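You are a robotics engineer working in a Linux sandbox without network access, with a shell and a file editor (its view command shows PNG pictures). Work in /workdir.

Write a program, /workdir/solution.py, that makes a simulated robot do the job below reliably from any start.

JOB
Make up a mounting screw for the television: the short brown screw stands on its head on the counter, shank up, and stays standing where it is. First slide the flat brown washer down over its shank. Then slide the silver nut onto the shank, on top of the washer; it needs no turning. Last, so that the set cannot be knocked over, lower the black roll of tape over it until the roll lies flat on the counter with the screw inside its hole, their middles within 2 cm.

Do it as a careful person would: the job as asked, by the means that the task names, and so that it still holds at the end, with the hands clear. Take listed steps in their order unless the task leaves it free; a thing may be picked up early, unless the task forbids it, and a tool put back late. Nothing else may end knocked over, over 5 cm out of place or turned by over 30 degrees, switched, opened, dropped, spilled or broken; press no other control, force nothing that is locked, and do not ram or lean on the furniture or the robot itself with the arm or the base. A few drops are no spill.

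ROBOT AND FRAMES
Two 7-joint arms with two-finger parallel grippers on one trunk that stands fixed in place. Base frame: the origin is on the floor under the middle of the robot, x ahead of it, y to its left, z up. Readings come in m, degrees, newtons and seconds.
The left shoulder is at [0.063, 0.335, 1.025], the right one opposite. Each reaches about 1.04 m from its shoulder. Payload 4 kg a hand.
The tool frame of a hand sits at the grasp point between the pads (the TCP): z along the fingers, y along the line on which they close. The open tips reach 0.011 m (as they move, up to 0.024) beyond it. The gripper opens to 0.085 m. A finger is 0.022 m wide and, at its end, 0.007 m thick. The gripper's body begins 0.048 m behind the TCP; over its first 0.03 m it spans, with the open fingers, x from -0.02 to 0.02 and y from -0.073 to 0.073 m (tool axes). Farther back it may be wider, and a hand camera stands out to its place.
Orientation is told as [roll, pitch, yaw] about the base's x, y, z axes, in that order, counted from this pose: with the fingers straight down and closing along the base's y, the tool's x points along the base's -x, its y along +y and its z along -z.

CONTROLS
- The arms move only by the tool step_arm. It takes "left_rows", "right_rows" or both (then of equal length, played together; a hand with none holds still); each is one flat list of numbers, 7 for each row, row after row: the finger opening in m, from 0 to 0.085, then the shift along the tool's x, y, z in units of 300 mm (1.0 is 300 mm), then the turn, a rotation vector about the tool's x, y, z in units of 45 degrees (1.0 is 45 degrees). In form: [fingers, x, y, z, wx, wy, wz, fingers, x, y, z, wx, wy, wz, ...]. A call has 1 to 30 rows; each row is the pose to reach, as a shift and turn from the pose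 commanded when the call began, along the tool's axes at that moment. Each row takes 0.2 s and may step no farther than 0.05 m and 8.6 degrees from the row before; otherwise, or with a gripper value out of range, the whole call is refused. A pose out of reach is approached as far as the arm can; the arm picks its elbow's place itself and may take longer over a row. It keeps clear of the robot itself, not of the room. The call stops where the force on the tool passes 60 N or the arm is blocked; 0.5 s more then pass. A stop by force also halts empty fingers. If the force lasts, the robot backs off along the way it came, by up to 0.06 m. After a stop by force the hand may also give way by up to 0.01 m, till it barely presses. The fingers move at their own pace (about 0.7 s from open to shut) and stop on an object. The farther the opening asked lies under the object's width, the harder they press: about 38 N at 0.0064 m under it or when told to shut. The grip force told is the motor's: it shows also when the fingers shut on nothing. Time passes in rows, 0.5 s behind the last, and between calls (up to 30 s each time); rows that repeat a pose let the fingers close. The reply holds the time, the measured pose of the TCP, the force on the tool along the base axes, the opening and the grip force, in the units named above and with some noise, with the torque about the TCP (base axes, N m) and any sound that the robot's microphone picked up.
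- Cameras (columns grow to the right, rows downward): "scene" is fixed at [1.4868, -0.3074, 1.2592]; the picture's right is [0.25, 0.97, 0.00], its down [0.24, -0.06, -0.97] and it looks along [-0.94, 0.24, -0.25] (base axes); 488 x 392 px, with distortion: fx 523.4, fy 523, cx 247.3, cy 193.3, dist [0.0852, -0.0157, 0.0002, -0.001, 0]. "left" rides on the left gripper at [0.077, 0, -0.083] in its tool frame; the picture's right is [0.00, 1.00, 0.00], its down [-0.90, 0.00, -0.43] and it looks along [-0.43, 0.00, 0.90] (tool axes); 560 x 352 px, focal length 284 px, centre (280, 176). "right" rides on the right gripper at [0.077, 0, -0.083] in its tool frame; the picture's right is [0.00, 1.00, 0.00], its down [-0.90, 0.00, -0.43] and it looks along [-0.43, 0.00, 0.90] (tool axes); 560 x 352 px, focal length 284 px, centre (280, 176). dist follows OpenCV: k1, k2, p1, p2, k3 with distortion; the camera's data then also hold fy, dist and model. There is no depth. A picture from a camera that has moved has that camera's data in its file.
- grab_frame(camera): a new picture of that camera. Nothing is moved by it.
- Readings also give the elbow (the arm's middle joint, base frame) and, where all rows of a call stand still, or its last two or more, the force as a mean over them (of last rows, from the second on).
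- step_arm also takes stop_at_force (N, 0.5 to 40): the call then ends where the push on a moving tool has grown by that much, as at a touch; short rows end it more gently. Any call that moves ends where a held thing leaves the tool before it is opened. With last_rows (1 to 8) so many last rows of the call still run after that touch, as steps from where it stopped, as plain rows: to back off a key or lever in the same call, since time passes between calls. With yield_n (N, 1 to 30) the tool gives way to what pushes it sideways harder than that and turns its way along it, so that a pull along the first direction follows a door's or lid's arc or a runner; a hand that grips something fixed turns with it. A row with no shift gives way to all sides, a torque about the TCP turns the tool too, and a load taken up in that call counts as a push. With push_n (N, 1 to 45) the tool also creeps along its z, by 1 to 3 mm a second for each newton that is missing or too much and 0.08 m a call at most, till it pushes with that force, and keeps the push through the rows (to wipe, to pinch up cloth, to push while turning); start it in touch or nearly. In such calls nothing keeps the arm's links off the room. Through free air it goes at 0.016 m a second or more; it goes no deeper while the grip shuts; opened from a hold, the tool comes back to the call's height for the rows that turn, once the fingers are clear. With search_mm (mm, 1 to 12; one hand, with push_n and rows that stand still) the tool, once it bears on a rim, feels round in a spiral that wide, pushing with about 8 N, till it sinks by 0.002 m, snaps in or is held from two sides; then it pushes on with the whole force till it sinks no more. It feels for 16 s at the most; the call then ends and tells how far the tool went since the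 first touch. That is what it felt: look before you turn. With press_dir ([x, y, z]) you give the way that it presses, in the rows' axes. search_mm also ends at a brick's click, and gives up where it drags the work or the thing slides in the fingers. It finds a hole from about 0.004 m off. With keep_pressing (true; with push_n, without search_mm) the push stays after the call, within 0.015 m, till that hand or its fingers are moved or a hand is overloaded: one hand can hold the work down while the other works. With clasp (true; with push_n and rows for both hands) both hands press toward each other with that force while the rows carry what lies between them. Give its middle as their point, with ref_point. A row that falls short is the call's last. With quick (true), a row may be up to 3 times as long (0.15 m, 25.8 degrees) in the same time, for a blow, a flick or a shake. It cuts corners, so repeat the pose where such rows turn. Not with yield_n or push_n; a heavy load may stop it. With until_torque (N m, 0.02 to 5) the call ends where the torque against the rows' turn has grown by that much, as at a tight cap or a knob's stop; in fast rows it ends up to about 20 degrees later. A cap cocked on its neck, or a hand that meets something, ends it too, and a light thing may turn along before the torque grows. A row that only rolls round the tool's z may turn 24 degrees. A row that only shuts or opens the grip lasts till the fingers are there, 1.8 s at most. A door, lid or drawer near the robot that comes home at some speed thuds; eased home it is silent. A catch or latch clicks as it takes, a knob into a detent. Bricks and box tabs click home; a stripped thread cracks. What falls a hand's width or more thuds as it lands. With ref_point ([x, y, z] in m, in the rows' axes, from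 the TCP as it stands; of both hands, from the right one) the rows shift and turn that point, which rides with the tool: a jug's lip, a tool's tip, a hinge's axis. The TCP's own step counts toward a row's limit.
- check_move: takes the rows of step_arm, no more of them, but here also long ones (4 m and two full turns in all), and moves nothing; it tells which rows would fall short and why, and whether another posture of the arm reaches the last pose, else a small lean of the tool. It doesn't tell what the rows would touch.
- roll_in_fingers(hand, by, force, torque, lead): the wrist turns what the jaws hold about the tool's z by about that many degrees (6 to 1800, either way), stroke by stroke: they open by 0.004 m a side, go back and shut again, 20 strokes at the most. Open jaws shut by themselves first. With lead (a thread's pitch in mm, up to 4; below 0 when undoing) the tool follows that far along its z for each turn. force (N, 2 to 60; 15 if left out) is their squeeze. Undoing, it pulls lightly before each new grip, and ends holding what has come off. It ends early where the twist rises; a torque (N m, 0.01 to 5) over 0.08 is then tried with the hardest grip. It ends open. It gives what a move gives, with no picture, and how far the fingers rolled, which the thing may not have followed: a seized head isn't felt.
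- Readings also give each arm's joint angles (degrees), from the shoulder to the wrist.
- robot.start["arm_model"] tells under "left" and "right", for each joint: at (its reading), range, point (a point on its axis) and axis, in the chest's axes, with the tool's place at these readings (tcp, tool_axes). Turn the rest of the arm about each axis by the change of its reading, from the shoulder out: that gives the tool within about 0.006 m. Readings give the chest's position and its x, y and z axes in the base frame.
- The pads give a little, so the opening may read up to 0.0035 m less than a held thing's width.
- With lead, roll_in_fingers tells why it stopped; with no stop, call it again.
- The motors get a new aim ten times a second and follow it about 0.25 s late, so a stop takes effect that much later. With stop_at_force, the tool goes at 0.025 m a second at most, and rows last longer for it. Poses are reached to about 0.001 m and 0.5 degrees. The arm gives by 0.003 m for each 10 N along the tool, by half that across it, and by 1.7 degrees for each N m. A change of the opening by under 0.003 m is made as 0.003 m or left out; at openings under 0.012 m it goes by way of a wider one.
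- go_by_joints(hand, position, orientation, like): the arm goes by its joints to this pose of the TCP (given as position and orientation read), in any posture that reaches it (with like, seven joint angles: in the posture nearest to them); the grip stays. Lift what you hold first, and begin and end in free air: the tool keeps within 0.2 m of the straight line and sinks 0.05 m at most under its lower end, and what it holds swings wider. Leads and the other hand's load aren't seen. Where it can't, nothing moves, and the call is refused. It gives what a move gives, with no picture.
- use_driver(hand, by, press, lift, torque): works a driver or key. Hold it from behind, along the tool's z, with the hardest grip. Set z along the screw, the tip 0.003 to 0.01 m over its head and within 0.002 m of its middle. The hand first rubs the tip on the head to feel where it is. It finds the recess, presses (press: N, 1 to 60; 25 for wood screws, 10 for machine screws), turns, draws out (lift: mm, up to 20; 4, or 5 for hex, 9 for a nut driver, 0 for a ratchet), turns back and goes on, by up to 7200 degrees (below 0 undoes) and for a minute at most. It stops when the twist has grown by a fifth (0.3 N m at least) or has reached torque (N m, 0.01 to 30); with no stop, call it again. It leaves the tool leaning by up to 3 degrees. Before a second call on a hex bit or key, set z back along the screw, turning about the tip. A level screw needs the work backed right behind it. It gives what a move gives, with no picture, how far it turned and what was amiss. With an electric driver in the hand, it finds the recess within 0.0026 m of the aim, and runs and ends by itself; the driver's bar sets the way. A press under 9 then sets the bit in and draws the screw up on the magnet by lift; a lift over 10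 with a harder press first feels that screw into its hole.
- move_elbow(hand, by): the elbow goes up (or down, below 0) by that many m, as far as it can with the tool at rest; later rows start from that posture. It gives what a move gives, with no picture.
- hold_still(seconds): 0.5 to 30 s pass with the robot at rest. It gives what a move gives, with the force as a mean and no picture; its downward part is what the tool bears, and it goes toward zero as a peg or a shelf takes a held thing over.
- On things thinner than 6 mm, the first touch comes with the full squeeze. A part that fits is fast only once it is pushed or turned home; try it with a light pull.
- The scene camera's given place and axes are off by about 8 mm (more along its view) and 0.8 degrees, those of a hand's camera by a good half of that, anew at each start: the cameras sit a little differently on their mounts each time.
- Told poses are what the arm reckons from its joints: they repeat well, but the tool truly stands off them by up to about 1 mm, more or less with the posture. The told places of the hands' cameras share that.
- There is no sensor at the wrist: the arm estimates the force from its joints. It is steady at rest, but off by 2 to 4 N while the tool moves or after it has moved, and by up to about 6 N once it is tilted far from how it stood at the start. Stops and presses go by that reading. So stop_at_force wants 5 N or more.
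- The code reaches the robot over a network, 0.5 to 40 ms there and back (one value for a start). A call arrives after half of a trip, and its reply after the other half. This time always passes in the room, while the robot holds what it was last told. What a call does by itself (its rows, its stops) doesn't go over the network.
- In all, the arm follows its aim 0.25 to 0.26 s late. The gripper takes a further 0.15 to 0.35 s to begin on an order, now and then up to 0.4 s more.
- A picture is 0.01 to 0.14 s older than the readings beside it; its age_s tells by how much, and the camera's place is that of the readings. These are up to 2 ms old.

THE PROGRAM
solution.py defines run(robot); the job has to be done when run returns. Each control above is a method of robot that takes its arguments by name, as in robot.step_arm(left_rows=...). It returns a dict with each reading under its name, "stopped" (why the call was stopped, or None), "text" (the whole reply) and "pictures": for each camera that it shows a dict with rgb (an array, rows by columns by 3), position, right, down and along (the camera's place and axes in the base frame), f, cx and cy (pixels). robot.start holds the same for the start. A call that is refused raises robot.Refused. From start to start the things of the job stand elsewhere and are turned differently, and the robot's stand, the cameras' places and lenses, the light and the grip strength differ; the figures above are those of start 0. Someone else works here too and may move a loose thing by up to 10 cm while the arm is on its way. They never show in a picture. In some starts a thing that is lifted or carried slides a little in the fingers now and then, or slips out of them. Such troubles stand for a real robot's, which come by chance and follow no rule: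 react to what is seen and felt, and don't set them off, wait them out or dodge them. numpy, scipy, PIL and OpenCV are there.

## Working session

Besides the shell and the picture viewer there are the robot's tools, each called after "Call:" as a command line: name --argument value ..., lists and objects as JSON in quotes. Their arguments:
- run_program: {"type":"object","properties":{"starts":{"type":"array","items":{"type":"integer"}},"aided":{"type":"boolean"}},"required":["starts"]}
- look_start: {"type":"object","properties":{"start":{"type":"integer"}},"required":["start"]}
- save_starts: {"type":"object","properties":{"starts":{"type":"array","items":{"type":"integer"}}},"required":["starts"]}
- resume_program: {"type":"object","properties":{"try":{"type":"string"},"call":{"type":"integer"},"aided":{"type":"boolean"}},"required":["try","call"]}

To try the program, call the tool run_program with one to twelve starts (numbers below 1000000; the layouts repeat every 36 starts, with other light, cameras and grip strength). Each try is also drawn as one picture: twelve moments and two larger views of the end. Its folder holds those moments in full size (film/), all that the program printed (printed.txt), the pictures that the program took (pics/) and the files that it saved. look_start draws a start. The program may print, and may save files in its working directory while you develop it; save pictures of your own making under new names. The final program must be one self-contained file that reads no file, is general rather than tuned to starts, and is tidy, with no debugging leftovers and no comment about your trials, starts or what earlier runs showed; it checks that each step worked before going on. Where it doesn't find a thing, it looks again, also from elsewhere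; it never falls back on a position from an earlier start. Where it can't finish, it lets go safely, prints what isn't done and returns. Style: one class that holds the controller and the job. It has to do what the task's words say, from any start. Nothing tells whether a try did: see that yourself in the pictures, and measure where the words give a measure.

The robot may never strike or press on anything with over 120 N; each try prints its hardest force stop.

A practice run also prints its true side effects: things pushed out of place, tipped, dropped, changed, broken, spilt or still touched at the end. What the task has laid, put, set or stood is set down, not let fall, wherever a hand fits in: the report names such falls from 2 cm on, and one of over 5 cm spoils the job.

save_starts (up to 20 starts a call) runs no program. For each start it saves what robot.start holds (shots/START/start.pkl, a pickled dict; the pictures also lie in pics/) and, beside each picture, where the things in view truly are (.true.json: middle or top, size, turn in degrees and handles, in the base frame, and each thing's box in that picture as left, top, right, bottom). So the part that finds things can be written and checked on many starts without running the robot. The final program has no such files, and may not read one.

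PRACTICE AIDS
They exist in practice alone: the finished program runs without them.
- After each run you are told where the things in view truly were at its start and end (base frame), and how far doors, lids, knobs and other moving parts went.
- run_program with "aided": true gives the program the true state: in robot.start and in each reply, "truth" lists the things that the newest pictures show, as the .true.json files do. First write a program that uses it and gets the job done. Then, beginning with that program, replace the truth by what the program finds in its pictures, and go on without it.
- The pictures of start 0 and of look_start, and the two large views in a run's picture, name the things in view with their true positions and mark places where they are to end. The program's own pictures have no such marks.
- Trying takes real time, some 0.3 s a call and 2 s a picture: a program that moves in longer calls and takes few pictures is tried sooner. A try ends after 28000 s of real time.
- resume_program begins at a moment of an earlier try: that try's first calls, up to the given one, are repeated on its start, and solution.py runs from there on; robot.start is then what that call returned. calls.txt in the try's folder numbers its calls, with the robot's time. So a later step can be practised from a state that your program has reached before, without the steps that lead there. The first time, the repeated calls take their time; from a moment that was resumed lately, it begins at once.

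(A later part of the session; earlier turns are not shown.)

```bash
cd /workdir && cat dev/vision.py
```

```text
    # ------------------------------------------------------------------ pictures

    @staticmethod
    def turn(axis, degrees):
        return Rotation.from_euler(axis, degrees, degrees=True).as_matrix()

    def make_view(self, hand, picture, place, axes):
        """Bundle a hand camera's picture with the pose that the tool had for it."""
        image = cv2.GaussianBlur(picture["rgb"].astype(np.float32), (0, 0), 0.6)
        red, blue = image[::4, ::4, 0], image[::4, ::4, 2]
        bright = red > np.median(red)
        return SimpleNamespace(
            hand=hand, rgb=picture["rgb"], image=image, place=place, axes=axes, f=picture["f"],
            centre=np.array([picture["cx"], picture["cy"]]) - 0.5,
            tint=float(np.median(blue[bright] / red[bright])) if bright.any() else 1.0)

    def camera(self, view, mount=None):
        """Place and axes of the camera; mount is its shift (m) and turn (rad) on the hand."""
        mount = self.mount[view.hand] if mount is None else mount
        return (view.place + view.axes @ (MOUNT_PLACE + mount[:3]),
                view.axes @ MOUNT_AXES @ Rotation.from_rotvec(mount[3:]).as_matrix())

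    def project(self, view, points, mount=None):
        eye, axes = self.camera(view, mount)
        local = (points - eye) @ axes
        return local[..., :2] / np.maximum(local[..., 2:], 1e-3) * view.f + view.centre

    @staticmethod
    def sample(image, pixels):
        flat = pixels.reshape(-1, pixels.shape[-2], 2).astype(np.float32)
        colours = cv2.remap(image, flat, None, cv2.INTER_LINEAR, borderMode=cv2.BORDER_REPLICATE)
        return colours.reshape(pixels.shape[:-1] + (3,))

    @staticmethod
    def model(kind, eye, tint):
        """The edges that a part shows to an eye, in mm from the middle of its underside.

        Each is (points, which of them are in sight, the colour change on crossing outward).
        """
        angle = np.arange(90) * 2 * np.pi / 90
        bearing = np.arctan2(eye[1], eye[0])
        facing, aside = np.cos(angle - bearing), np.abs(np.sin(angle - bearing))
        everywhere = np.ones(angle.size, bool)
        blue, light = np.array([0.0, 0.0, 1.5]), np.full(3, 0.4)
        grey = np.array([-tint, 0.0, 1.0]) * 3.0

        def ring(radius, near, far):
            wall_in_sight = facing * np.hypot(eye[0], eye[1]) > radius
            return np.c_[radius * np.cos(angle), radius * np.sin(angle), np.where(wall_in_sight, near, far)]

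        def clear_of_shank(radius):
            return (facing > 0) | (radius * aside > 4.0)

        def shank(floor, radius):
            side = np.array([-np.sin(bearing), np.cos(bearing), 0.0]) * 2.5
            rise = np.linspace(8.0, 20.5, 14)[:, None] * UP
            for points in (rise[::-1] - side, rise + side):
                behind = points + (points - eye) * ((points[:, 2] - floor) / (eye[2] - points[:, 2]))[:, None]
                yield points, np.hypot(behind[:, 0], behind[:, 1]) > radius + 1.0, blue

        rim = 13.16 + 0.305 * np.cos(10 * angle)
        if kind == "washer":
            return [(ring(rim, 0.4, 1.8), everywhere, blue),
                    (ring(2.8, 2.5, 0.5)[::3], (aside < 0.8)[::3], -blue)]
        if kind == "stack":
            return [(ring(rim, 0.4, 1.8), clear_of_shank(rim), blue)]
        if kind == "screw":
            head = 10.46 + 0.23 * np.cos(10 * angle)
            return [(ring(head, 3.76, 5.33), clear_of_shank(head), blue), *shank(5.33, 10.5)]
        if kind == "nut":
            flats = np.minimum(8.3 / np.cos(angle % (np.pi / 3) - np.pi / 6), 9.4)
            return [(ring(flats, 7.6, 7.6), everywhere, -grey),
                    (ring(4.1, 8.0, 8.0)[::2], everywhere[::2], grey + 0.3 * light)]
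        return [(ring(31.0, 0.5, 19.0), everywhere, light),
                (ring(20.0, 19.0, 19.0), everywhere, -light)]

    def trace(self, view, kind, place, axes, gap):
        """The model's edge points in sight, with their pixels, normals and colour changes."""
        eye = axes.T @ (self.camera(view)[0] - place) / MM
        rows = []
        for points, shown, change in self.model(kind, eye, view.tint):
            world = place + points * MM @ axes.T
            pixels = self.project(view, world)
            along = np.gradient(pixels, axis=0)
            normals = np.c_[-along[:, 1], along[:, 0]] / (np.hypot(*along.T)[:, None] + 1e-9)
            shown = shown & (pixels > 3).all(1) & (pixels < np.array(view.image.shape[1::-1]) - 4).all(1)
            if gap:
                shown = shown & (np.abs((world - view.place) @ view.axes[:, 1]) < gap / 2 - 1.5 * MM)
            rows.append(np.c_[points * MM, pixels, normals, np.tile(change, (len(points), 1))][shown])
        return np.split(np.vstack(rows), [3, 5, 7], axis=1)

    def contrast(self, view, pixels, normals, change):
        """The colour step across the normals, and the same measured against the brightness there."""
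        outer, inner = self.sample(view.image, pixels + 0.75 * normals), self.sample(view.image, pixels - 0.75 * normals)
        step = ((outer - inner) * change).sum(-1)
        return step, step / ((outer + inner).mean(-1) / 2 + 20)

    def find_edges(self, view, pixels, normals, change, reach):
        """For each model point, how far along its normal the picture's edge lies, and how strong it is."""
        offsets = np.arange(-reach - 0.5, reach + 0.51, 0.25)
        step, strength = self.contrast(view, pixels + offsets[:, None, None] * normals, normals, change)
        columns = np.arange(len(pixels))
        best = np.argmax((strength * (1 - 0.3 * (offsets[:, None] / reach) ** 2))[1:-1], axis=0) + 1
        for _ in range(3):
            climb = np.argmax([step[best + k, columns] for k in (-1, 0, 1)], axis=0) - 1
            best = np.clip(best + climb, 1, len(offsets) - 2)
        low, top, high = (step[best + k, columns] for k in (-1, 0, 1))
        between = np.clip((high - low) / (2 * np.maximum(2 * top - low - high, 1e-6)), -1, 1)
        return offsets[best] + 0.25 * between, strength[best, columns]

    def fit(self, view, kind, place, axes=np.eye(3), window=4 * MM, freedom=(1, 1, 0, 0, 0, 1), frame=np.eye(3),
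            gap=None):
        """Fit a part's model to a picture, starting within window of place.

        freedom tells how far it may shift (m) and turn (rad) along the axes of frame, and gap is
        the opening of the fingers if they hold it. The score is the share of its edges that were found.
        """
        place = np.array(place, float)
        result = SimpleNamespace(kind=kind, place=place, axes=axes, score=0.0, view=view)
        eye, eye_axes = self.camera(view)
        scale = view.f / max((place - eye) @ eye_axes[:, 2], 0.02)
        _, pixels, normals, change = self.trace(view, kind, place, axes, gap)
        if len(pixels) < 30:
            return result
        if window:
            steps = np.arange(-window, window + 1e-6, min(1.2 * MM, 1.2 / scale))
            shifts = np.stack(np.meshgrid(steps, steps, 0.0), -1).reshape(-1, 3)
            moved = self.project(view, place + shifts) - self.project(view, place)
            strength = self.contrast(view, pixels[::2] + moved[:, None], normals[::2], change[::2])[1]
            place = place + shifts[np.argmax(np.tanh(strength / 0.25).mean(1))]
        freedom = np.maximum(freedom, 1e-7)
        total = np.zeros(6)
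        for stage, reach in enumerate((3.0, 2.0, 1.5, 1.25, 1.0)):
            if stage == 1 and window and LOBES[kind] > 1:
                turns = [axes @ self.turn("z", 360 / LOBES[kind] * k / 8) for k in range(8)]
                axes = max(turns, key=lambda a: np.tanh(
                    self.contrast(view, *self.trace(view, kind, place, a, gap)[1:])[1] / 0.25).sum())
            points, pixels, normals, change = self.trace(view, kind, place, axes, gap)
            if len(pixels) < 30:
                return result
            offset, strength = self.find_edges(view, pixels, normals, change, reach)
            arms = points @ axes.T
            motions = [np.broadcast_to(a, arms.shape) for a in frame.T] + [np.cross(a, arms) for a in frame.T]
            slopes = np.array([((self.project(view, place + arms + 1e-5 * m) - pixels) * normals).sum(1) / 1e-5
                               for m in motions]).T * freedom
            step = np.zeros(6)
            for _ in range(4):
                weight = np.clip(strength / 0.2, 0, 1) / (1 + ((offset - slopes @ step) / (0.3 * reach)) ** 2) ** 2
                weighted = slopes.T * weight
                step = np.linalg.solve(weighted @ slopes + np.eye(6), weighted @ offset - total)
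            total += step
            place = place + frame @ (step * freedom)[:3]
            axes = Rotation.from_rotvec(frame @ (step * freedom)[3:]).as_matrix() @ axes
        _, pixels, normals, change = self.trace(view, kind, place, axes, gap)
        if len(pixels) >= 30:
            offset, strength = self.find_edges(view, pixels, normals, change, 2.0)
            hits = np.clip(strength / 0.06 - 0.5, 0, 1) * (np.abs(offset) < 0.5 + 0.2 * MM * scale)
            result.place, result.axes, result.score = place, axes, float(hits.mean())
        return result

    def candidates(self, view, kind):
        """Places on the counter where the picture shows a spot of the part's colour and size."""
        size = RADIUS[kind]
        cell = size / 10
        eye, axes = self.camera(view)
        extent = min(1.4 * (eye[2] - COUNTER), 0.45)
        middle = eye + axes[:, 2] * (COUNTER - eye[2]) / axes[2, 2]
        steps = np.arange(-extent, extent, cell)
        level = COUNTER + {"screw": 5, "washer": 1, "nut": 8, "tape": 15}[kind] * MM
        grid = np.stack(np.broadcast_arrays(middle[0] + steps[:, None], middle[1] + steps, level), -1)
        pixels = self.project(view, grid)
        inside = (pixels > 0).all(-1) & (pixels < view.image.shape[1::-1]).all(-1)
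        inside &= (grid[..., :2] > WORK_AREA[0]).all(-1) & (grid[..., :2] < WORK_AREA[1]).all(-1)
        top = self.sample(view.image, pixels)
        ground = cv2.medianBlur(np.clip(top, 0, 255).astype(np.uint8), 55).astype(np.float32)
        red, _, blue = np.moveaxis(np.log((top + 8) / (ground + 8)), -1, 0)
        if kind == "nut":
            look = np.clip((blue - red) / 0.2, -1, 1)
        elif kind == "tape":
            look = np.clip(-red / 0.7, 0, 1) - np.clip((red - blue) / 0.3, 0, 1)
        else:
            look = np.minimum(np.clip(-blue / 0.6, 0, 1), np.clip((red - blue) / 0.15, 0, 1))
        distance = np.hypot(*np.mgrid[-17:18, -17:18])
        disc = (distance < 9.5) & (distance > (6.5 if kind == "tape" else 3))
        halo = (distance > 12) & (distance < 17)
        response = (cv2.filter2D(look, -1, disc / disc.sum()) - cv2.filter2D(np.abs(look), -1, halo / halo.sum()))
        response *= inside
        peaks = np.argwhere((response == cv2.dilate(response, np.ones((15, 15)))) & (response > 0.12))
        return [np.r_[grid[i, j, :2], COUNTER] for i, j in sorted(peaks, key=lambda p: -response[tuple(p)])[:5]]

    def detect(self, view, kind):
        """Fits of the part at the picture's candidates, the best first."""
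        fits = [self.fit(view, kind, place, window=0.3 * RADIUS[kind]) for place in self.candidates(view, kind)]
        return sorted(fits, key=lambda f: -f.score)
```

```bash
cd /workdir && cat dev/e5.py dev/vlib.py dev/t_detect.py dev/t_close.py; cat summ.py mont.py zoom.py
```

```text
    def calibrate(self, hand, kind, place, heading):
        fits = []
        for turn, ahead, aside, height in ((0, 0, 0, 50), (-70, 0, 0, 45), (-70, -70, 0, 40), (0, -30, 60, 40), (0, -30, -60, 40), (70, -70, 0, 40), (70, 0, 0, 45), (0, 0, 0, 110)):
            self.move(hand, place + self.turn("z", heading + turn) @ [ahead, aside, height] * MM, self.attitude(heading + turn))
            fits.append(self.fit(self.look(hand), kind, place, window=10 * MM))
        for _ in range(2):
            middle = UP * 1 * MM
            seen = [self.project(f.view, f.place + middle) for f in fits]
            def errors(x):
                spot = np.r_[x[6:], COUNTER] + middle
                return np.r_[np.ravel([self.project(f.view, spot, x[:6]) - s for f, s in zip(fits, seen)]) / 0.3, x[:3] / (4 * MM), x[3:6] / 0.008]
            x = least_squares(errors, np.r_[self.mount[hand], place[:2]], x_scale=1e-3).x
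            print('calib', x[:3]*1000, np.degrees(x[3:6]), x[6:]*1000, errors(x)*.3)
            self.mount[hand] = x[:6]; place = np.r_[x[6:], COUNTER]
            fits = [self.fit(f.view, kind, place, window=1 * MM) for f in fits]
        return place

import pickle
def run(robot):
    np.set_printoptions(suppress=True,precision=2,linewidth=200)
    j=Job(robot); T={t['name']:np.array(t['centre']) for t in robot.start['truth'] if 'centre' in t}
    h='left'
    views=[]; look=j.look
    def look2(hand):
        j.state.update(robot.hold_still(seconds=0.5))
        pic=robot.grab_frame(camera=hand)["pictures"][hand]; p,R=j.pose(hand)
        views.append(dict(pic,p=p,R=R,hand=hand,width=j.state[hand+'_width'])); pickle.dump(views,open('frames.pkl','wb'))
        return j.make_view(hand,pic,p,R)
    j.look=look2
    j.move('right',[.35,-.35,1.15])
    j.move(h,[.45,.25,1.12],j.attitude(-90)); j.move(h,[.5,.2,1.05],j.attitude(-20))
    W=np.r_[T['tube washer'][:2],.9]; S=np.r_[T['tube screw'][:2],.9]
    W=j.calibrate(h,'washer',W,-20)
    f=j.fit(j.look(h),'washer',W); yaw=np.degrees(np.arctan2(f.axes[1,0],f.axes[0,0]))
    hd=-20+(yaw+20+18)%36-18; R=j.attitude(hd); fr=j.turn('z',hd)
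    j.move(h,W+UP*.03,R,grip=.033,rest=3)
    j.move(h,W+UP*.015,speed=.01,feel=5); z=j.pose(h)[0][2]
    j.move(h,np.r_[W[:2],z+.0008]); j.move(h,grip=.018,rest=4)
    v=j.look(h); f=j.fit(v,'washer',W,gap=.026)
    tp,tR=v.axes.T@(f.place-v.place),v.axes.T@f.axes
    print('in hand',tp*1000,f.score,j.state[h+'_width'],z,v.place)
    j.move(h,j.aim[h][0]+UP*.03)
    def held():
        p,R=j.pose(h); return p+R@tp,R@tR
    def survey(S):
        out=[]
        for off in ([0,0,52],[-25,0,35],[-45,0,32]):
            j.move(h,S+fr@off*MM-R@tp); v=j.look(h)
            f=j.fit(v,'screw',S); g=j.fit(v,'washer',*held(),window=0,freedom=(1,1,0,.05,.05,1),frame=fr,gap=.026)
            print('screw',f.place*1000,round(f.score,2),'held',v.axes.T@(g.place-v.place)*1000,round(g.score,2),np.degrees(g.axes[:2,2]))
            out.append(f.place)
        return np.mean(out,0)
    S=survey(S)
    rng=np.random.default_rng(1); bias=np.zeros(3)
    for k in range(24):
        d=np.r_[rng.normal(0,.00015,2),0]
        goal=S-R@tp+d
        j.move(h,goal-bias+UP*.0245)
        for _ in range(3):
            e=held()[0]-S-d; e[2]=0
            if np.linalg.norm(e)<.00025: break
            bias=bias+.7*e
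            j.move(h,goal-bias+UP*(.0243-.0003*_))
        e0=(held()[0]-S)*1000
        st=j.move(h,goal-bias+UP*.0175,speed=.01,feel=5)
        e1=(held()[0]-S)*1000
        print('TRY',k,'before',fr.T@e0,'after',fr.T@e1,'IN' if e1[2]<20 else 'blocked',j.state[h+'_wrist_force'],'' if not st or 'force' in st else st)
        if st and 'left the' in st: return
        j.move(h,goal-bias+UP*.026,speed=.02)
        if e1[2]<20 or k%4==3:
            j.move(h,goal+UP*.035)
            S=survey(S); j.move(h,S-R@tp+UP*.03)
import pickle,json,sys,time
src=open('/workdir/dev/head.py').read()+'\n\nclass V:\n    def __init__(self):\n        self.mount={"left":np.zeros(6),"right":np.zeros(6)}\n'+open('/workdir/dev/vision.py').read()
exec(src)
np.set_printoptions(suppress=True,precision=2,linewidth=200)
NAMES={'screw':'tube screw','washer':'tube washer','nut':'nut','tape':'insulating tape'}
def ori2R(o): return Rotation.from_euler('xyz',o,degrees=True).as_matrix()@np.diag([-1.,1,-1])
def draw(v,fit,s=5,r=40,gap=None):
    view=fit.view
    u,w=v.project(view,fit.place+[0,0,.005])
    im=cv2.cvtColor(view.rgb,cv2.COLOR_RGB2BGR)
    M=np.array([[s,0,-(u-r)*s],[0,s,-(w-r)*s]],float)
    c=cv2.warpAffine(im,M,(int(2*r*s),int(2*r*s)),flags=cv2.INTER_CUBIC)
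    _,px,n,ch=v.trace(view,fit.kind,fit.place,fit.axes,gap)
    for p in px: cv2.circle(c,tuple(int(round(x)) for x in M@[*p,1]),1,(0,255,0),-1)
    cv2.putText(c,f'{fit.kind} {fit.score:.2f}',(3,14),0,.5,(0,255,255))
    return c
exec(open('/workdir/dev/vlib.py').read())
import glob
v=V(); st={k:[] for k in NAMES}; t0=time.time()
for d in sorted(glob.glob('shots/*'),key=lambda p:int(p.split('/')[1])):
    s=pickle.load(open(d+'/start.pkl','rb'))
    for h in ('left','right'):
        th={t['name']:t for t in json.load(open(f'{d}/pics/000_{h}.true.json'))['things']}
        view=v.make_view(h,s['pictures'][h],np.array(s[h+'_position']),ori2R(s[h+'_orientation']))
        for k,n in NAMES.items():
            c=np.array(th[n]['centre']); u,w=v.project(view,c)
            vis=15<u<545 and 15<w<335 and not (w>215 and abs(u-280)>(85 if k!='tape' else 75))
            fits=v.detect(view,k)
            good=[f.score for f in fits if np.linalg.norm(f.place[:2]-c[:2])<.012]
            bad=[(round(f.score,2),f.place[:2].round(2).tolist()) for f in fits if np.linalg.norm(f.place[:2]-c[:2])>=.012]
            st[k].append((vis,max(good,default=0),max(bad,default=(0,0)),d,h))
print(time.time()-t0)
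for k,r in st.items():
    print(k,'true',np.sort([x[1] for x in r if x[0]])); print('  false',sorted([x[2] for x in r],key=lambda x:-x[0])[:8])
    print('  low',[(x[3],x[4],round(x[1],2)) for x in r if x[0] and x[1]<.6])
exec(open('/workdir/dev/vlib.py').read())
sys.path.insert(0,'.'); from mont import mont
v=V(); v.mount['left']=np.r_[np.array([-3.043,0.983,1.163])@np.array([[0,1,0],[0,0,0],[0,0,0]])*0,0,0,0]
c=np.array([0.983,-3.043,1.163,-0.087,-0.031,0.238])
v.mount['left']=np.r_[MOUNT_AXES@c[:3]/1000,np.radians(c[3:])]
F=pickle.load(open('runs/004_start0/frames.pkl','rb')); ims=[]
for i,f in enumerate(F):
    k={'s':'screw','w':'washer','n':'nut','t':'tape'}[f['tag'][0]]
    view=v.make_view(f['hand'],f,f['p'],f['R'])
    if len(f['tag'])>1: continue
    fit=v.detect(view,k)[0]
    print(i,k,fit.place*1000,round(fit.score,2),(np.degrees(np.arctan2(fit.axes[1,0],fit.axes[0,0]))%(360/LOBES[k])).round(1))
    if i%12 in (0,2,4,5,9) or i in (52,56): ims.append(draw(v,fit,4,45) if k!='tape' else draw(v,fit,2,90))
cv2.imwrite('view/a.png',mont(ims,5))
import json,pickle,glob,sys
import numpy as np
for i in sorted(int(p.split('/')[1]) for p in glob.glob('shots/*')):
    s=pickle.load(open(f'shots/{i}/start.pkl','rb'))
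    th={}
    for c in ['scene','left','right']:
        for t in json.load(open(f'shots/{i}/pics/000_{c}.true.json'))['things']:
            th.setdefault(t['name'],t).setdefault('in','');th[t['name']]['in']+=c[0]
    print(i,'L',s['left_position'],'R',s['right_position'],'cam',s['pictures']['scene']['position'].round(2))
    o=''
    for n,t in sorted(th.items()):
        c=t.get('centre',t.get('top'))
        if 'size' not in t: o+=str(t); continue
        o+=f" {n.split()[-1]} {c} {t['in']}"
        if i==0 or t['size'] not in ([1.16,0.25],[0.062, 0.062, 0.019],[0.019, 0.016, 0.008],[0.021, 0.021, 0.022],[0.026, 0.026, 0.003]): o+=str(t['size'])
    print('   ',o)
import cv2,numpy as np,sys
def mont(ims,cols):
    h=max(i.shape[0] for i in ims);w=max(i.shape[1] for i in ims)
    rows=(len(ims)+cols-1)//cols
    o=np.zeros((rows*h,cols*w,3),np.uint8)
    for k,i in enumerate(ims): o[k//cols*h:k//cols*h+i.shape[0],k%cols*w:k%cols*w+i.shape[1]]=i
    return o
if __name__=='__main__':
    ims=[]
    for f in sys.argv[3:]:
        i=cv2.imread(f); cv2.putText(i,'/'.join(f.split('/')[-3:]),(3,12),0,0.4,(0,255,255),1); ims.append(i)
    cv2.imwrite(sys.argv[1],mont(ims,int(sys.argv[2])))
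import cv2,numpy as np
from mont import mont
def crop(f,u,v,r=50,s=5):
    i=cv2.imread(f) if isinstance(f,str) else f
    M=np.array([[s,0,-(u-r)*s],[0,s,-(v-r)*s]],float)
    return cv2.warpAffine(i,M,(2*r*s,2*r*s),flags=cv2.INTER_CUBIC)
```

```bash
cd /workdir && python3 summ.py | cut -c1-420 | head -80; cat runs/007_start15/printed.txt | cut -c1-200 | head -70
```

```text
0 L [0.3313, 0.1782, 1.1968] R [0.3439, -0.1524, 1.1645] cam [ 1.49 -0.31  1.26]
     strip [0.56, 0.075, 0.9] slr[1.16, 0.25] tape [0.743, -0.255, 0.909] slr[0.062, 0.062, 0.019] nut [0.489, 0.061, 0.904] slr[0.019, 0.016, 0.008] screw [0.501, 0.189, 0.911] slr[0.021, 0.021, 0.022] washer [0.606, 0.117, 0.901] slr[0.026, 0.026, 0.003]
1 L [0.3962, 0.2336, 1.1244] R [0.3517, -0.134, 1.176] cam [ 1.27 -0.56  1.41]
     strip [0.51, 0.025, 0.9] slr tape [0.651, -0.06, 0.909] slr nut [0.596, 0.047, 0.904] slr screw [0.451, 0.166, 0.911] slr washer [0.457, -0.006, 0.901] slr
2 L [0.3905, 0.2435, 1.1359] R [0.4242, -0.1779, 1.1171] cam [0.77 0.98 1.42]
     strip [0.51, 0.025, 0.9] slr tape [0.807, -0.236, 0.909] slr nut [0.444, -0.028, 0.904] slr screw [0.481, 0.197, 0.911] slr washer [0.411, 0.263, 0.901] slr
3 L [0.5404, 0.0581, 1.1036] R [0.3484, -0.3, 1.2076] cam [ 1.05 -1.3   1.27]
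    {'name': 'black rag', 'centre': [0.904, 0.053, 0.91], 'corners': [[1.063, 0.06, 0.901], [0.88, 0.172, 0.906], [0.748, 0.068, 0.903], [0.897, -0.096, 0.903]], 'top_z': 0.936, 'own_corners': [[0.748, 0.068, 0.903], [0.897, -0.096, 0.903], [1.063, 0.06, 0.901], [0.903, 0.104, 0.908]], 'lies_open': 0.6, 'box': [364, 196, 492, 235], 'in': 'slr'} strip [0.51, -0.025, 0.9] slr screwdriver [0.876, 0.23, 0.913] slr[0.206,
4 L [0.369, 0.0728, 1.1759] R [0.3805, -0.2583, 1.1241] cam [0.98 0.92 1.31]
     strip [0.51, 0.025, 0.9] slr mug [0.47, -0.605, 0.94] slr[0.118, 0.086, 0.08] tape [0.723, -0.358, 0.909] slr lid [0.59, -0.605, 1.11] slr[0.032, 0.032, 0.013] nut [0.521, 0.092, 0.904] slr screw [0.439, 0.056, 0.911] slr washer [0.433, -0.05, 0.901] slr bottle [0.59, -0.605, 1.006] slr[0.064, 0.064, 0.213]
5 L [0.4574, 0.0487, 1.1871] R [0.41, -0.4069, 1.1191] cam [0.14 0.98 1.23]
     strip [0.46, -0.025, 0.9] slr screwdriver [0.826, 0.23, 0.913] slr[0.206, 0.025, 0.025] mug [0.42, -0.655, 0.94] slr[0.118, 0.086, 0.08] tape [0.672, -0.377, 0.909] slr lid [0.428, -0.805, 1.037] slr[0.098, 0.098, 0.037] lid [0.54, -0.655, 1.11] slr[0.032, 0.032, 0.013] nut [0.42, -0.305, 0.904] slr dish [0.7, -0.6, 0.921] slr[0.15, 0.146, 0.042] kettle [0.445, -0.805, 1.012] slr[0.232, 0.199, 0.224] screw [0.41
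6 L [0.4244, 0.1761, 1.1562] R [0.4385, -0.1388, 1.1296] cam [ 1.15 -0.74  1.44]
     strip [0.51, 0.025, 0.9] slr tape [0.872, -0.122, 0.909] slr nut [0.398, -0.343, 0.904] slr screw [0.421, 0.176, 0.911] slr washer [0.596, 0.294, 0.901] slr
7 L [0.3663, 0.0835, 1.18] R [0.3879, -0.2477, 1.152] cam [0.73 0.94 1.41]
     strip [0.51, -0.025, 0.9] slr tape [0.823, -0.313, 0.909] slr nut [0.598, -0.124, 0.904] slr screw [0.505, -0.042, 0.911] slr washer [0.409, -0.074, 0.901] slr
8 L [0.3264, 0.5554, 1.1646] R [0.3463, -0.1467, 1.1789] cam [ 0.37 -0.9   1.47]
     strip [0.46, 0.075, 0.9] slr tape [0.713, -0.236, 0.909] slr nut [0.367, -0.145, 0.904] slr screw [0.531, -0.06, 0.911] slr washer [0.563, 0.309, 0.901] slr
9 L [0.4128, 0.2021, 1.1011] R [0.3623, -0.1015, 1.1713] cam [ 1.18 -0.69  1.38]
     strip [0.51, 0.075, 0.9] slr tape [0.843, -0.217, 0.909] slr nut [0.431, -0.017, 0.904] slr screw [0.505, 0.119, 0.911] slr washer [0.45, 0.367, 0.901] slr
10 L [0.3341, 0.173, 1.2016] R [0.424, -0.1796, 1.1399] cam [ 1.4  -0.41  1.3 ]
     strip [0.46, 0.025, 0.9] slr tape [0.726, -0.098, 0.909] slr nut [0.436, -0.147, 0.904] slr screw [0.432, 0.156, 0.911] slr washer [0.459, 0.238, 0.901] slr
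11 L [0.3553, 0.1234, 1.1767] R [0.4008, -0.2263, 1.128] cam [0.79 0.97 1.27]
     strip [0.51, -0.025, 0.9] slr tape [0.752, -0.176, 0.909] slr nut [0.477, -0.28, 0.904] slr screw [0.453, -0.04, 0.911] slr washer [0.525, 0.219, 0.901] slr
12 L [0.4049, 0.2171, 1.1522] R [0.3376, -0.1669, 1.2045] cam [0.85 0.96 1.29]
     strip [0.56, -0.025, 0.9] slr tape [0.694, -0.111, 0.909] slr nut [0.479, -0.198, 0.904] slr screw [0.652, 0.144, 0.911] slr washer [0.671, 0.264, 0.901] slr
13 L [0.3582, 0.115, 1.1705] R [0.3446, -0.1507, 1.2024] cam [ 0.65 -1.    1.29]
     strip [0.51, 0.025, 0.9] slr tape [0.723, -0.12, 0.909] slr nut [0.468, -0.357, 0.904] slr screw [0.524, 0.238, 0.911] slr washer [0.588, 0.073, 0.901] slr
14 L [0.4222, 0.1818, 1.1558] R [0.399, -0.2286, 1.1838] cam [ 1.22 -0.78  1.44]
     strip [0.56, -0.025, 0.9] slr tape [0.856, -0.177, 0.909] slr nut [0.586, -0.16, 0.904] slr screw [0.552, 0.014, 0.911] slr washer [0.523, 0.126, 0.901] slr
15 L [0.4053, 0.2159, 1.1267] R [0.4464, -0.1094, 1.1226] cam [ 0.74 -0.06  2.08]
     strip [0.51, 0.075, 0.9] slr tape [0.643, -0.105, 0.909] slr nut [0.529, -0.128, 0.904] slr screw [0.535, 0.264, 0.911] slr washer [0.607, 0.196, 0.901] slr
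16 L [0.4589, 0.0331, 1.1565] R [0.3696, -0.2735, 1.1358] cam [ 0.6  -0.99  1.33]
     strip [0.51, 0.025, 0.9] slr mug [0.47, -0.605, 0.94] slr[0.118, 0.086, 0.08] tape [0.844, -0.104, 0.909] slr lid [0.59, -0.605, 1.11] slr[0.032, 0.032, 0.013] nut [0.386, -0.222, 0.904] slr screw [0.448, -0.218, 0.911] slr washer [0.532, -0.092, 0.901] slr bottle [0.59, -0.605, 1.006] slr[0.064, 0.064, 0.213]
17 L [0.4529, 0.0767, 1.1258] R [0.3505, -0.2978, 1.1671] cam [ 1.21 -1.16  1.43]
     strip [0.56, 0.025, 0.9] slr mug [0.52, -0.605, 0.94] slr[0.118, 0.086, 0.08] tape [0.869, -0.272, 0.909] slr lid [0.64, -0.605, 1.11] slr[0.032, 0.032, 0.013] nut [0.429, -0.173, 0.904] slr screw [0.516, -0.208, 0.911] slr washer [0.572, -0.096, 0.901] slr
18 L [0.5397, 0.0609, 1.0777] R [0.367, -0.2772, 1.156] cam [ 0.18 -0.99  1.32]
    {'name': 'black rag', 'centre': [0.904, 0.053, 0.91], 'corners': [[1.063, 0.06, 0.901], [0.88, 0.172, 0.906], [0.748, 0.068, 0.903], [0.897, -0.096, 0.903]], 'top_z': 0.936, 'own_corners': [[0.748, 0.068, 0.903], [0.897, -0.096, 0.903], [1.063, 0.06, 0.901], [0.903, 0.104, 0.908]], 'lies_open': 0.6, 'box': [291, 180, 398, 220], 'in': 'slr'} strip [0.51, -0.025, 0.9] slr screwdriver [0.876, 0.23, 0.913] slr[0.206,
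19 L [0.3589, 0.1132, 1.1928] R [0.4238, -0.1771, 1.1387] cam [ 0.71 -0.94  1.27]
     strip [0.51, 0.075, 0.9] slr mug [0.47, -0.555, 0.94] slr[0.118, 0.086, 0.08] tape [0.66, -0.228, 0.909] slr lid [0.59, -0.555, 1.11] slr[0.032, 0.032, 0.013] nut [0.511, -0.077, 0.904] slr screw [0.537, -0.036, 0.911] slr washer [0.443, 0.282, 0.901] slr bottle [0.59, -0.555, 1.006] slr[0.064, 0.064, 0.213]
20 L [0.4383, 0.139, 1.0786] R [0.4303, -0.1616, 1.0782] cam [ 1.07 -0.82  1.39]
     strip [0.51, 0.025, 0.9] slr screwdriver [0.876, 0.28, 0.913] slr[0.206, 0.025, 0.025] screwdriver [0.827, 0.387, 0.912] slr[0.214, 0.034, 0.029] tape [0.853, -0.298, 0.909] slr nut [0.428, -0.343, 0.904] slr screw [0.49, 0.222, 0.911] slr washer [0.424, 0.304, 0.901] slr
21 L [0.2941, 0.5846, 1.1399] R [0.3533, -0.129, 1.1768] cam [ 1.05 -0.78  1.45]
     strip [0.56, 0.075, 0.9] slr tape [0.884, -0.245, 0.909] slr nut [0.676, -0.022, 0.904] slr screw [0.471, 0.155, 0.911] slr washer [0.667, 0.28, 0.901] slr
22 L [0.3712, 0.0611, 1.1624] R [0.42, -0.3433, 1.142] cam [ 1.02 -0.82  1.48]
     strip [0.56, 0.025, 0.9] slr mug [0.52, -0.605, 0.94] slr[0.118, 0.086, 0.08] tape [0.783, -0.177, 0.909] slr lid [0.64, -0.605, 1.11] slr[0.032, 0.032, 0.013] nut [0.671, -0.195, 0.904] slr screw [0.614, -0.185, 0.911] slr washer [0.496, -0.082, 0.901] slr bottle [0.64, -0.605, 1.006] slr[0.064, 0.064, 0.213]
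23 L [0.5412, 0.0531, 1.0776] R [0.3311, -0.3193, 1.2049] cam [ 0.96 -0.81  1.46]
    {'name': 'black rag', 'centre': [0.854, 0.103, 0.91], 'corners': [[1.013, 0.11, 0.901], [0.83, 0.222, 0.906], [0.698, 0.118, 0.903], [0.847, -0.045, 0.903]], 'top_z': 0.936, 'own_corners': [[0.698, 0.118, 0.903], [0.847, -0.045, 0.903], [1.013, 0.11, 0.901], [0.853, 0.154, 0.908]], 'lies_open': 0.6, 'box': [407, 165, 500, 243], 'in': 'slr'} strip [0.46, 0.025, 0.9] slr screwdriver [0.826, 0.28, 0.913] slr[0.206, 
24 L [0.4325, 0.1558, 1.1367] R [0.3741, -0.2681, 1.1831] cam [ 0.83 -0.99  1.33]
     strip [0.51, -0.025, 0.9] slr screwdriver [0.827, 0.337, 0.912] slr[0.214, 0.034, 0.029] tape [0.757, -0.234, 0.909] slr lid [0.59, -0.655, 1.11] slr[0.032, 0.032, 0.013] nut [0.449, -0.388, 0.904] slr screw [0.417, 0.138, 0.911] slr washer [0.541, 0.166, 0.901] slr
25 L [0.4086, 0.2118, 1.1153] R [0.4163, -0.1956, 1.1089] cam [ 1.16 -0.82  1.39]
     strip [0.51, 0.025, 0.9] slr tape [0.853, -0.173, 0.909] slr lid [0.59, -0.605, 1.11] slr[0.032, 0.032, 0.013] nut [0.523, 0.031, 0.904] slr screw [0.578, 0.171, 0.911] slr washer [0.625, 0.063, 0.901] slr
26 L [0.3487, 0.1411, 1.1915] R [0.344, -0.1529, 1.1732] cam [0.88 0.94 1.46]
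     strip [0.51, 0.025, 0.9] slr tape [0.786, -0.221, 0.909] slr nut [0.545, -0.179, 0.904] slr screw [0.562, -0.027, 0.911] slr washer [0.488, 0.165, 0.901] slr
27 L [0.3467, 0.147, 1.1802] R [0.3456, -0.1478, 1.1911] cam [ 1.09 -0.81  1.41]
     strip [0.51, 0.025, 0.9] slr tape [0.821, -0.191, 0.909] slr nut [0.467, -0.234, 0.904] slr screw [0.572, 0.171, 0.911] slr washer [0.555, 0.251, 0.901] slr
28 L [0.3663, 0.0868, 1.1676] R [0.4004, -0.2252, 1.1722] cam [ 0.78 -0.98  1.23]
     strip [0.51, 0.025, 0.9] slr tape [0.652, -0.249, 0.909] slr lid [0.59, -0.605, 1.11] slr[0.032, 0.032, 0.013] nut [0.458, -0.117, 0.904] slr screw [0.588, -0.069, 0.911] slr washer [0.496, 0.193, 0.901] slr
29 L [0.4142, 0.2003, 1.0998] R [0.3436, -0.153, 1.1787] cam [0.74 0.32 2.07]
     strip [0.51, 0.025, 0.9] slr screwdriver [0.827, 0.387, 0.912] slr[0.214, 0.034, 0.029] tape [0.844, -0.121, 0.909] slr nut [0.53, -0.249, 0.904] slr screw [0.501, 0.22, 0.911] slr washer [0.607, 0.05, 0.901] slr
30 L [0.3635, 0.0963, 1.1476] R [0.4115, -0.2049, 1.1312] cam [ 1.   -0.96  1.23]
     strip [0.51, -0.025, 0.9] slr tape [0.836, -0.204, 0.909] slr nut [0.44, -0.293, 0.904] slr screw [0.454, -0.11, 0.911] slr washer [0.56, 0.303, 0.901] slr
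31 L [0.3371, 0.1671, 1.1726] R [0.326, -0.187, 1.2064] cam [0.77 1.04 1.4 ]
     strip [0.51, 0.075, 0.9] slr tape [0.727, -0.271, 0.909] slr nut [0.639, -0.241, 0.904] slr screw [0.529, 0.255, 0.911] slr washer [0.603, 0.162, 0.901] slr
32 L [0.3466, 0.1459, 1.2068] R [0.3559, -0.1226, 1.1627] cam [0.94 0.91 1.47]
     strip [0.51, 0.025, 0.9] slr tape [0.856, -0.134, 0.909] slr nut [0.43, -0.197, 0.904] slr screw [0.495, 0.133, 0.911] slr washer [0.405, 0.306, 0.901] slr
33 L [0.5431, 0.0059, 1.0776] R [0.4119, -0.3549, 1.1369] cam [ 1.27 -1.18  1.28]
    {'name': 'black rag', 'centre': [0.904, 0.053, 0.91], 'corners': [[1.063, 0.06, 0.901], [0.88, 0.172, 0.906], [0.748, 0.068, 0.903], [0.897, -0.096, 0.903]], 'top_z': 0.936, 'own_corners': [[0.748, 0.068, 0.903], [0.897, -0.096, 0.903], [1.063, 0.06, 0.901], [0.903, 0.104, 0.908]], 'lies_open': 0.6, 'box': [385, 204, 445, 245], 'in': 'slr'} strip [0.51, -0.025, 0.9] slr screwdriver [0.876, 0.23, 0.913] slr[0.206,
34 L [0.3417, 0.1577, 1.1984] R [0.4331, -0.1543, 1.1149] cam [ 1.29 -0.73  1.45]
     strip [0.56, 0.025, 0.9] slr tape [0.927, -0.12, 0.909] slr nut [0.661, 0.003, 0.904] slr screw [0.553, 0.162, 0.911] slr washer [0.655, 0.059, 0.901] slr
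35 L [0.4435, 0.1207, 1.0778] R [0.3989, -0.2284, 1.1787] cam [ 1.38 -0.33  1.37]
    {'name': 'black rag', 'centre': [0.854, 0.153, 0.91], 'corners': [[1.013, 0.16, 0.901], [0.83, 0.272, 0.906], [0.698, 0.168, 0.903], [0.847, 0.005, 0.903]], 'top_z': 0.936, 'own_corners': [[0.698, 0.168, 0.903], [0.847, 0.005, 0.903], [1.013, 0.16, 0.901], [0.853, 0.204, 0.908]], 'lies_open': 0.6, 'box': [309, 261, 493, 378], 'in': 'slr'} strip [0.46, 0.075, 0.9] slr screwdriver [0.826, 0.33, 0.913] slr[0.206, 0.
calib [-0.24 -4.29  2.56] [-0.25  0.32  0.13] [606.44 195.41] [ 0.2   0.32  0.09 -0.28 -0.4   0.12 -0.04  0.24  0.5  -0.03  0.09 -0.57 -0.2   0.46 -0.29 -0.19 -0.02 -0.32  0.19 -0.16  0.21  0.08]
calib [-0.57 -3.69  2.32] [-0.13  0.05  0.12] [606.48 195.46] [ 0.29  0.11 -0.25 -0.09 -0.03  0.09 -0.07  0.04  0.23  0.05  0.   -0.33 -0.17  0.26 -0.04 -0.09 -0.04 -0.28  0.17 -0.08  0.03  0.08]
in hand [ 0.44  0.07 24.2 ] 0.9625 0.0265 0.9236 [0.61 0.2  0.92]
screw [534.63 263.44 900.  ] 1.0 held [ 0.44  0.1  24.2 ] 1.0 [-0.98  0.06]
screw [534.79 263.44 900.  ] 1.0 held [ 0.44  0.12 24.2 ] 1.0 [-1.01 -0.05]
screw [534.65 263.26 900.  ] 1.0 held [ 0.45  0.08 24.2 ] 1.0 [-1.02  0.04]
TRY 0 before [ 0.1 -0.1 23.7] after [ 0.11  0.12 16.8 ] IN [1.7, -0.6, 0.8] 
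screw [534.81 263.44 900.  ] 1.0 held [ 0.43  0.15 24.2 ] 1.0 [-1.19  0.01]
screw [535.07 263.44 900.  ] 1.0 held [ 0.44  0.13 24.2 ] 1.0 [-1.17 -0.02]
screw [534.86 263.32 900.  ] 0.99 held [ 0.44  0.12 24.2 ] 1.0 [-1.21 -0.15]
TRY 1 before [ 0.18 -0.1  23.4 ] after [ 0.64  0.11 21.4 ] blocked [-0.4, -0.7, 0.4] 
TRY 2 before [-0.74 -0.11 24.3 ] after [ 0.73  0.11 22.  ] blocked [-0.8, -1.7, 0.6] 
TRY 3 before [-0.31  0.17 24.1 ] after [-0.43  0.25 17.6 ] IN [-0.1, -1.5, 0.0] 
screw [534.94 263.65 900.  ] 1.0 held [ 0.01  0.18 24.2 ] 1.0 [ 2.02 -0.68]
screw [534.75 263.6  900.  ] 1.0 held [ 0.08  0.2  24.2 ] 1.0 [ 2.27 -0.82]
screw [534.64 263.47 900.  ] 1.0 held [-0.02  0.14 24.2 ] 0.99 [ 1.59 -0.57]
TRY 4 before [ 0.04  0.21 23.6 ] after [-0.32  0.43 17.3 ] IN [0.5, -0.4, 2.0] 
screw [534.71 263.95 900.  ] 1.0 held [ 0.03  0.18 24.2 ] 1.0 [ 1.9  -0.67]
screw [534.37 263.66 900.  ] 1.0 held [ 0.03  0.19 24.2 ] 1.0 [ 2.08 -0.65]
screw [534.39 263.81 900.  ] 1.0 held [ 0.02  0.16 24.2 ] 1.0 [ 1.78 -0.74]
TRY 5 before [ 0.81  0.35 23.8 ] after [ 0.84  0.25 21.7 ] blocked [1.8, -1.7, 1.2] 
TRY 6 before [ 0.29 -0.91 23.9 ] after [ 1.02 -0.11 21.8 ] blocked [1.1, -2.0, 1.1] 
TRY 7 before [ 0.08 -0.03 24.4 ] after [ 0.95 -0.24 21.6 ] blocked [0.5, -1.2, 1.0] 
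screw [534.61 263.87 900.  ] 1.0 held [-0.03  0.16 24.2 ] 1.0 [ 2.26 -0.7 ]
screw [534.55 263.8  900.  ] 1.0 held [-0.03  0.16 24.2 ] 1.0 [ 2.12 -0.67]
screw [534.51 263.79 900.  ] 1.0 held [-0.03  0.14 24.2 ] 1.0 [ 2.1 -0.8]
TRY 8 before [-0.46  0.24 23.4 ] after [ 0.39  0.13 21.4 ] blocked [2.4, 0.1, 2.1] 
TRY 9 before [-0.12  0.11 24.9 ] after [ 0.07  0.16 21.3 ] blocked [2.1, -0.2, 2.0] 
TRY 10 before [ 0.82  0.03 24.  ] after [ 0.97 -0.14 21.7 ] blocked [0.5, -1.2, 2.7] 
TRY 11 before [ 0.61  0.08 23.8 ] after [ 0.87 -0.17 21.4 ] blocked [0.3, 0.2, 2.4] 
screw [534.84 263.63 900.  ] 1.0 held [-0.36  0.15 24.2 ] 0.9 [ 4.55 -1.15]
screw [535.12 263.49 900.  ] 1.0 held [-0.42  0.14 24.2 ] 0.8 [ 4.15 -1.  ]
screw [534.92 263.58 900.  ] 0.99 held [-0.37  0.12 24.2 ] 0.81 [ 4.04 -0.84]
TRY 12 before [-0.51 -0.43 24.1 ] after [-0.06 -0.05 21.7 ] blocked [-0.1, -1.5, 1.1] 
TRY 13 before [-0.11 -0.27 23.  ] after [ 0.48  0.7  21.7 ] blocked [1.5, -0.8, 1.3] 
TRY 14 before [-0.02 -0.66 23.1 ] after [ 0.03 -0.05 21.81] blocked [1.9, -1.4, 1.7] 
TRY 15 before [ 0.83 -0.38 23.5 ] after [ 1.2   0.22 21.6 ] blocked [0.1, -2.1, 2.5] 
screw [535.13 263.74 900.  ] 1.0 held [-0.27  0.17 24.2 ] 1.0 [ 2.51 -0.88]
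screw [535.4  263.67 900.  ] 1.0 held [-0.22  0.18 24.2 ] 1.0 [ 2.88 -1.  ]
screw [535.26 263.6  900.  ] 1.0 held [-0.25  0.17 24.2 ] 1.0 [ 2.62 -1.06]
TRY 16 before [ 0.68  1.12 22.8 ] after [ 1.23  0.94 21.8 ] blocked [0.7, -2.0, 2.1] 
TRY 17 before [ 0.03 -0.06 24.  ] after [ 1.03  0.07 21.7 ] blocked [0.9, -3.8, 1.4] 
TRY 18 before [ 0.51 -0.36 22.8 ] after [ 0.61 -0.53 17.  ] IN [0.4, -2.8, 0.7] 
screw [535.4  263.26 900.  ] 1.0 held [-0.3   0.15 24.2 ] 1.0 [ 2.42 -0.78]
screw [535.43 263.39 900.  ] 1.0 held [-0.23  0.17 24.2 ] 1.0 [ 2.85 -1.04]
screw [535.3 263.2 900. ] 0.99 held [-0.25  0.15 24.2 ] 1.0 [ 2.63 -1.06]
TRY 19 before [-0.28 -0.15 23.5 ] after [ 0.    0.23 16.6 ] IN [0.6, -1.6, 2.2] 
screw [535.35 263.13 900.  ] 1.0 held [-0.25  0.16 24.2 ] 1.0 [ 2.77 -0.98]
screw [535.08 263.48 900.  ] 1.0 held [-0.24  0.17 24.2 ] 1.0 [ 2.77 -1.04]
screw [535.3  263.28 900.  ] 1.0 held [-0.24  0.18 24.2 ] 1.0 [ 2.68 -1.15]
TRY 20 before [ 0.03  0.01 23.  ] after [-0.41 -0.91 16.9 ] IN [1.2, -2.4, -0.1] 
screw [535.11 263.25 900.  ] 1.0 held [-0.28  0.16 24.2 ] 1.0 [ 2.58 -0.94]
screw [535.09 263.21 900.  ] 1.0 held [-0.22  0.16 24.2 ] 1.0 [ 2.98 -0.98]
screw [534.98 263.09 900.  ] 1.0 held [-0.26  0.16 24.2 ] 1.0 [ 2.54 -1.  ]
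TRY 21 before [ 0.1  -0.37 23.7 ] after [-0.03  0.21 21.7 ] blocked [1.7, 0.7, 0.3] 
TRY 22 before [ 0.21  0.07 23.9 ] after [-0.28  0.36 17.2 ] IN [0.7, -1.0, 1.0] 
screw [535.09 263.42 900.  ] 1.0 held [-0.26  0.17 24.2 ] 1.0 [ 2.63 -0.98]
screw [534.84 263.17 900.  ] 1.0 held [-0.21  0.16 24.2 ] 1.0 [ 2.98 -1.08]
screw [534.84 263.12 900.  ] 0.99 held [-0.21  0.15 24.2 ] 1.0 [ 2.96 -1.06]
TRY 23 before [ 0.37 -0.05 23.4 ] after [ 0.09  0.1  17.  ] IN [0.3, -0.5, 1.4] 
screw [535.03 263.52 900.  ] 1.0 held [-0.26  0.15 24.2 ] 1.0 [ 2.74 -0.84]
screw [534.87 263.33 900.  ] 1.0 held [-0.24  0.17 24.2 ] 1.0 [ 2.81 -1.02]
screw [534.94 263.28 900.  ] 0.99 held [-0.25  0.16 24.2 ] 1.0 [ 2.78 -1.02]
```

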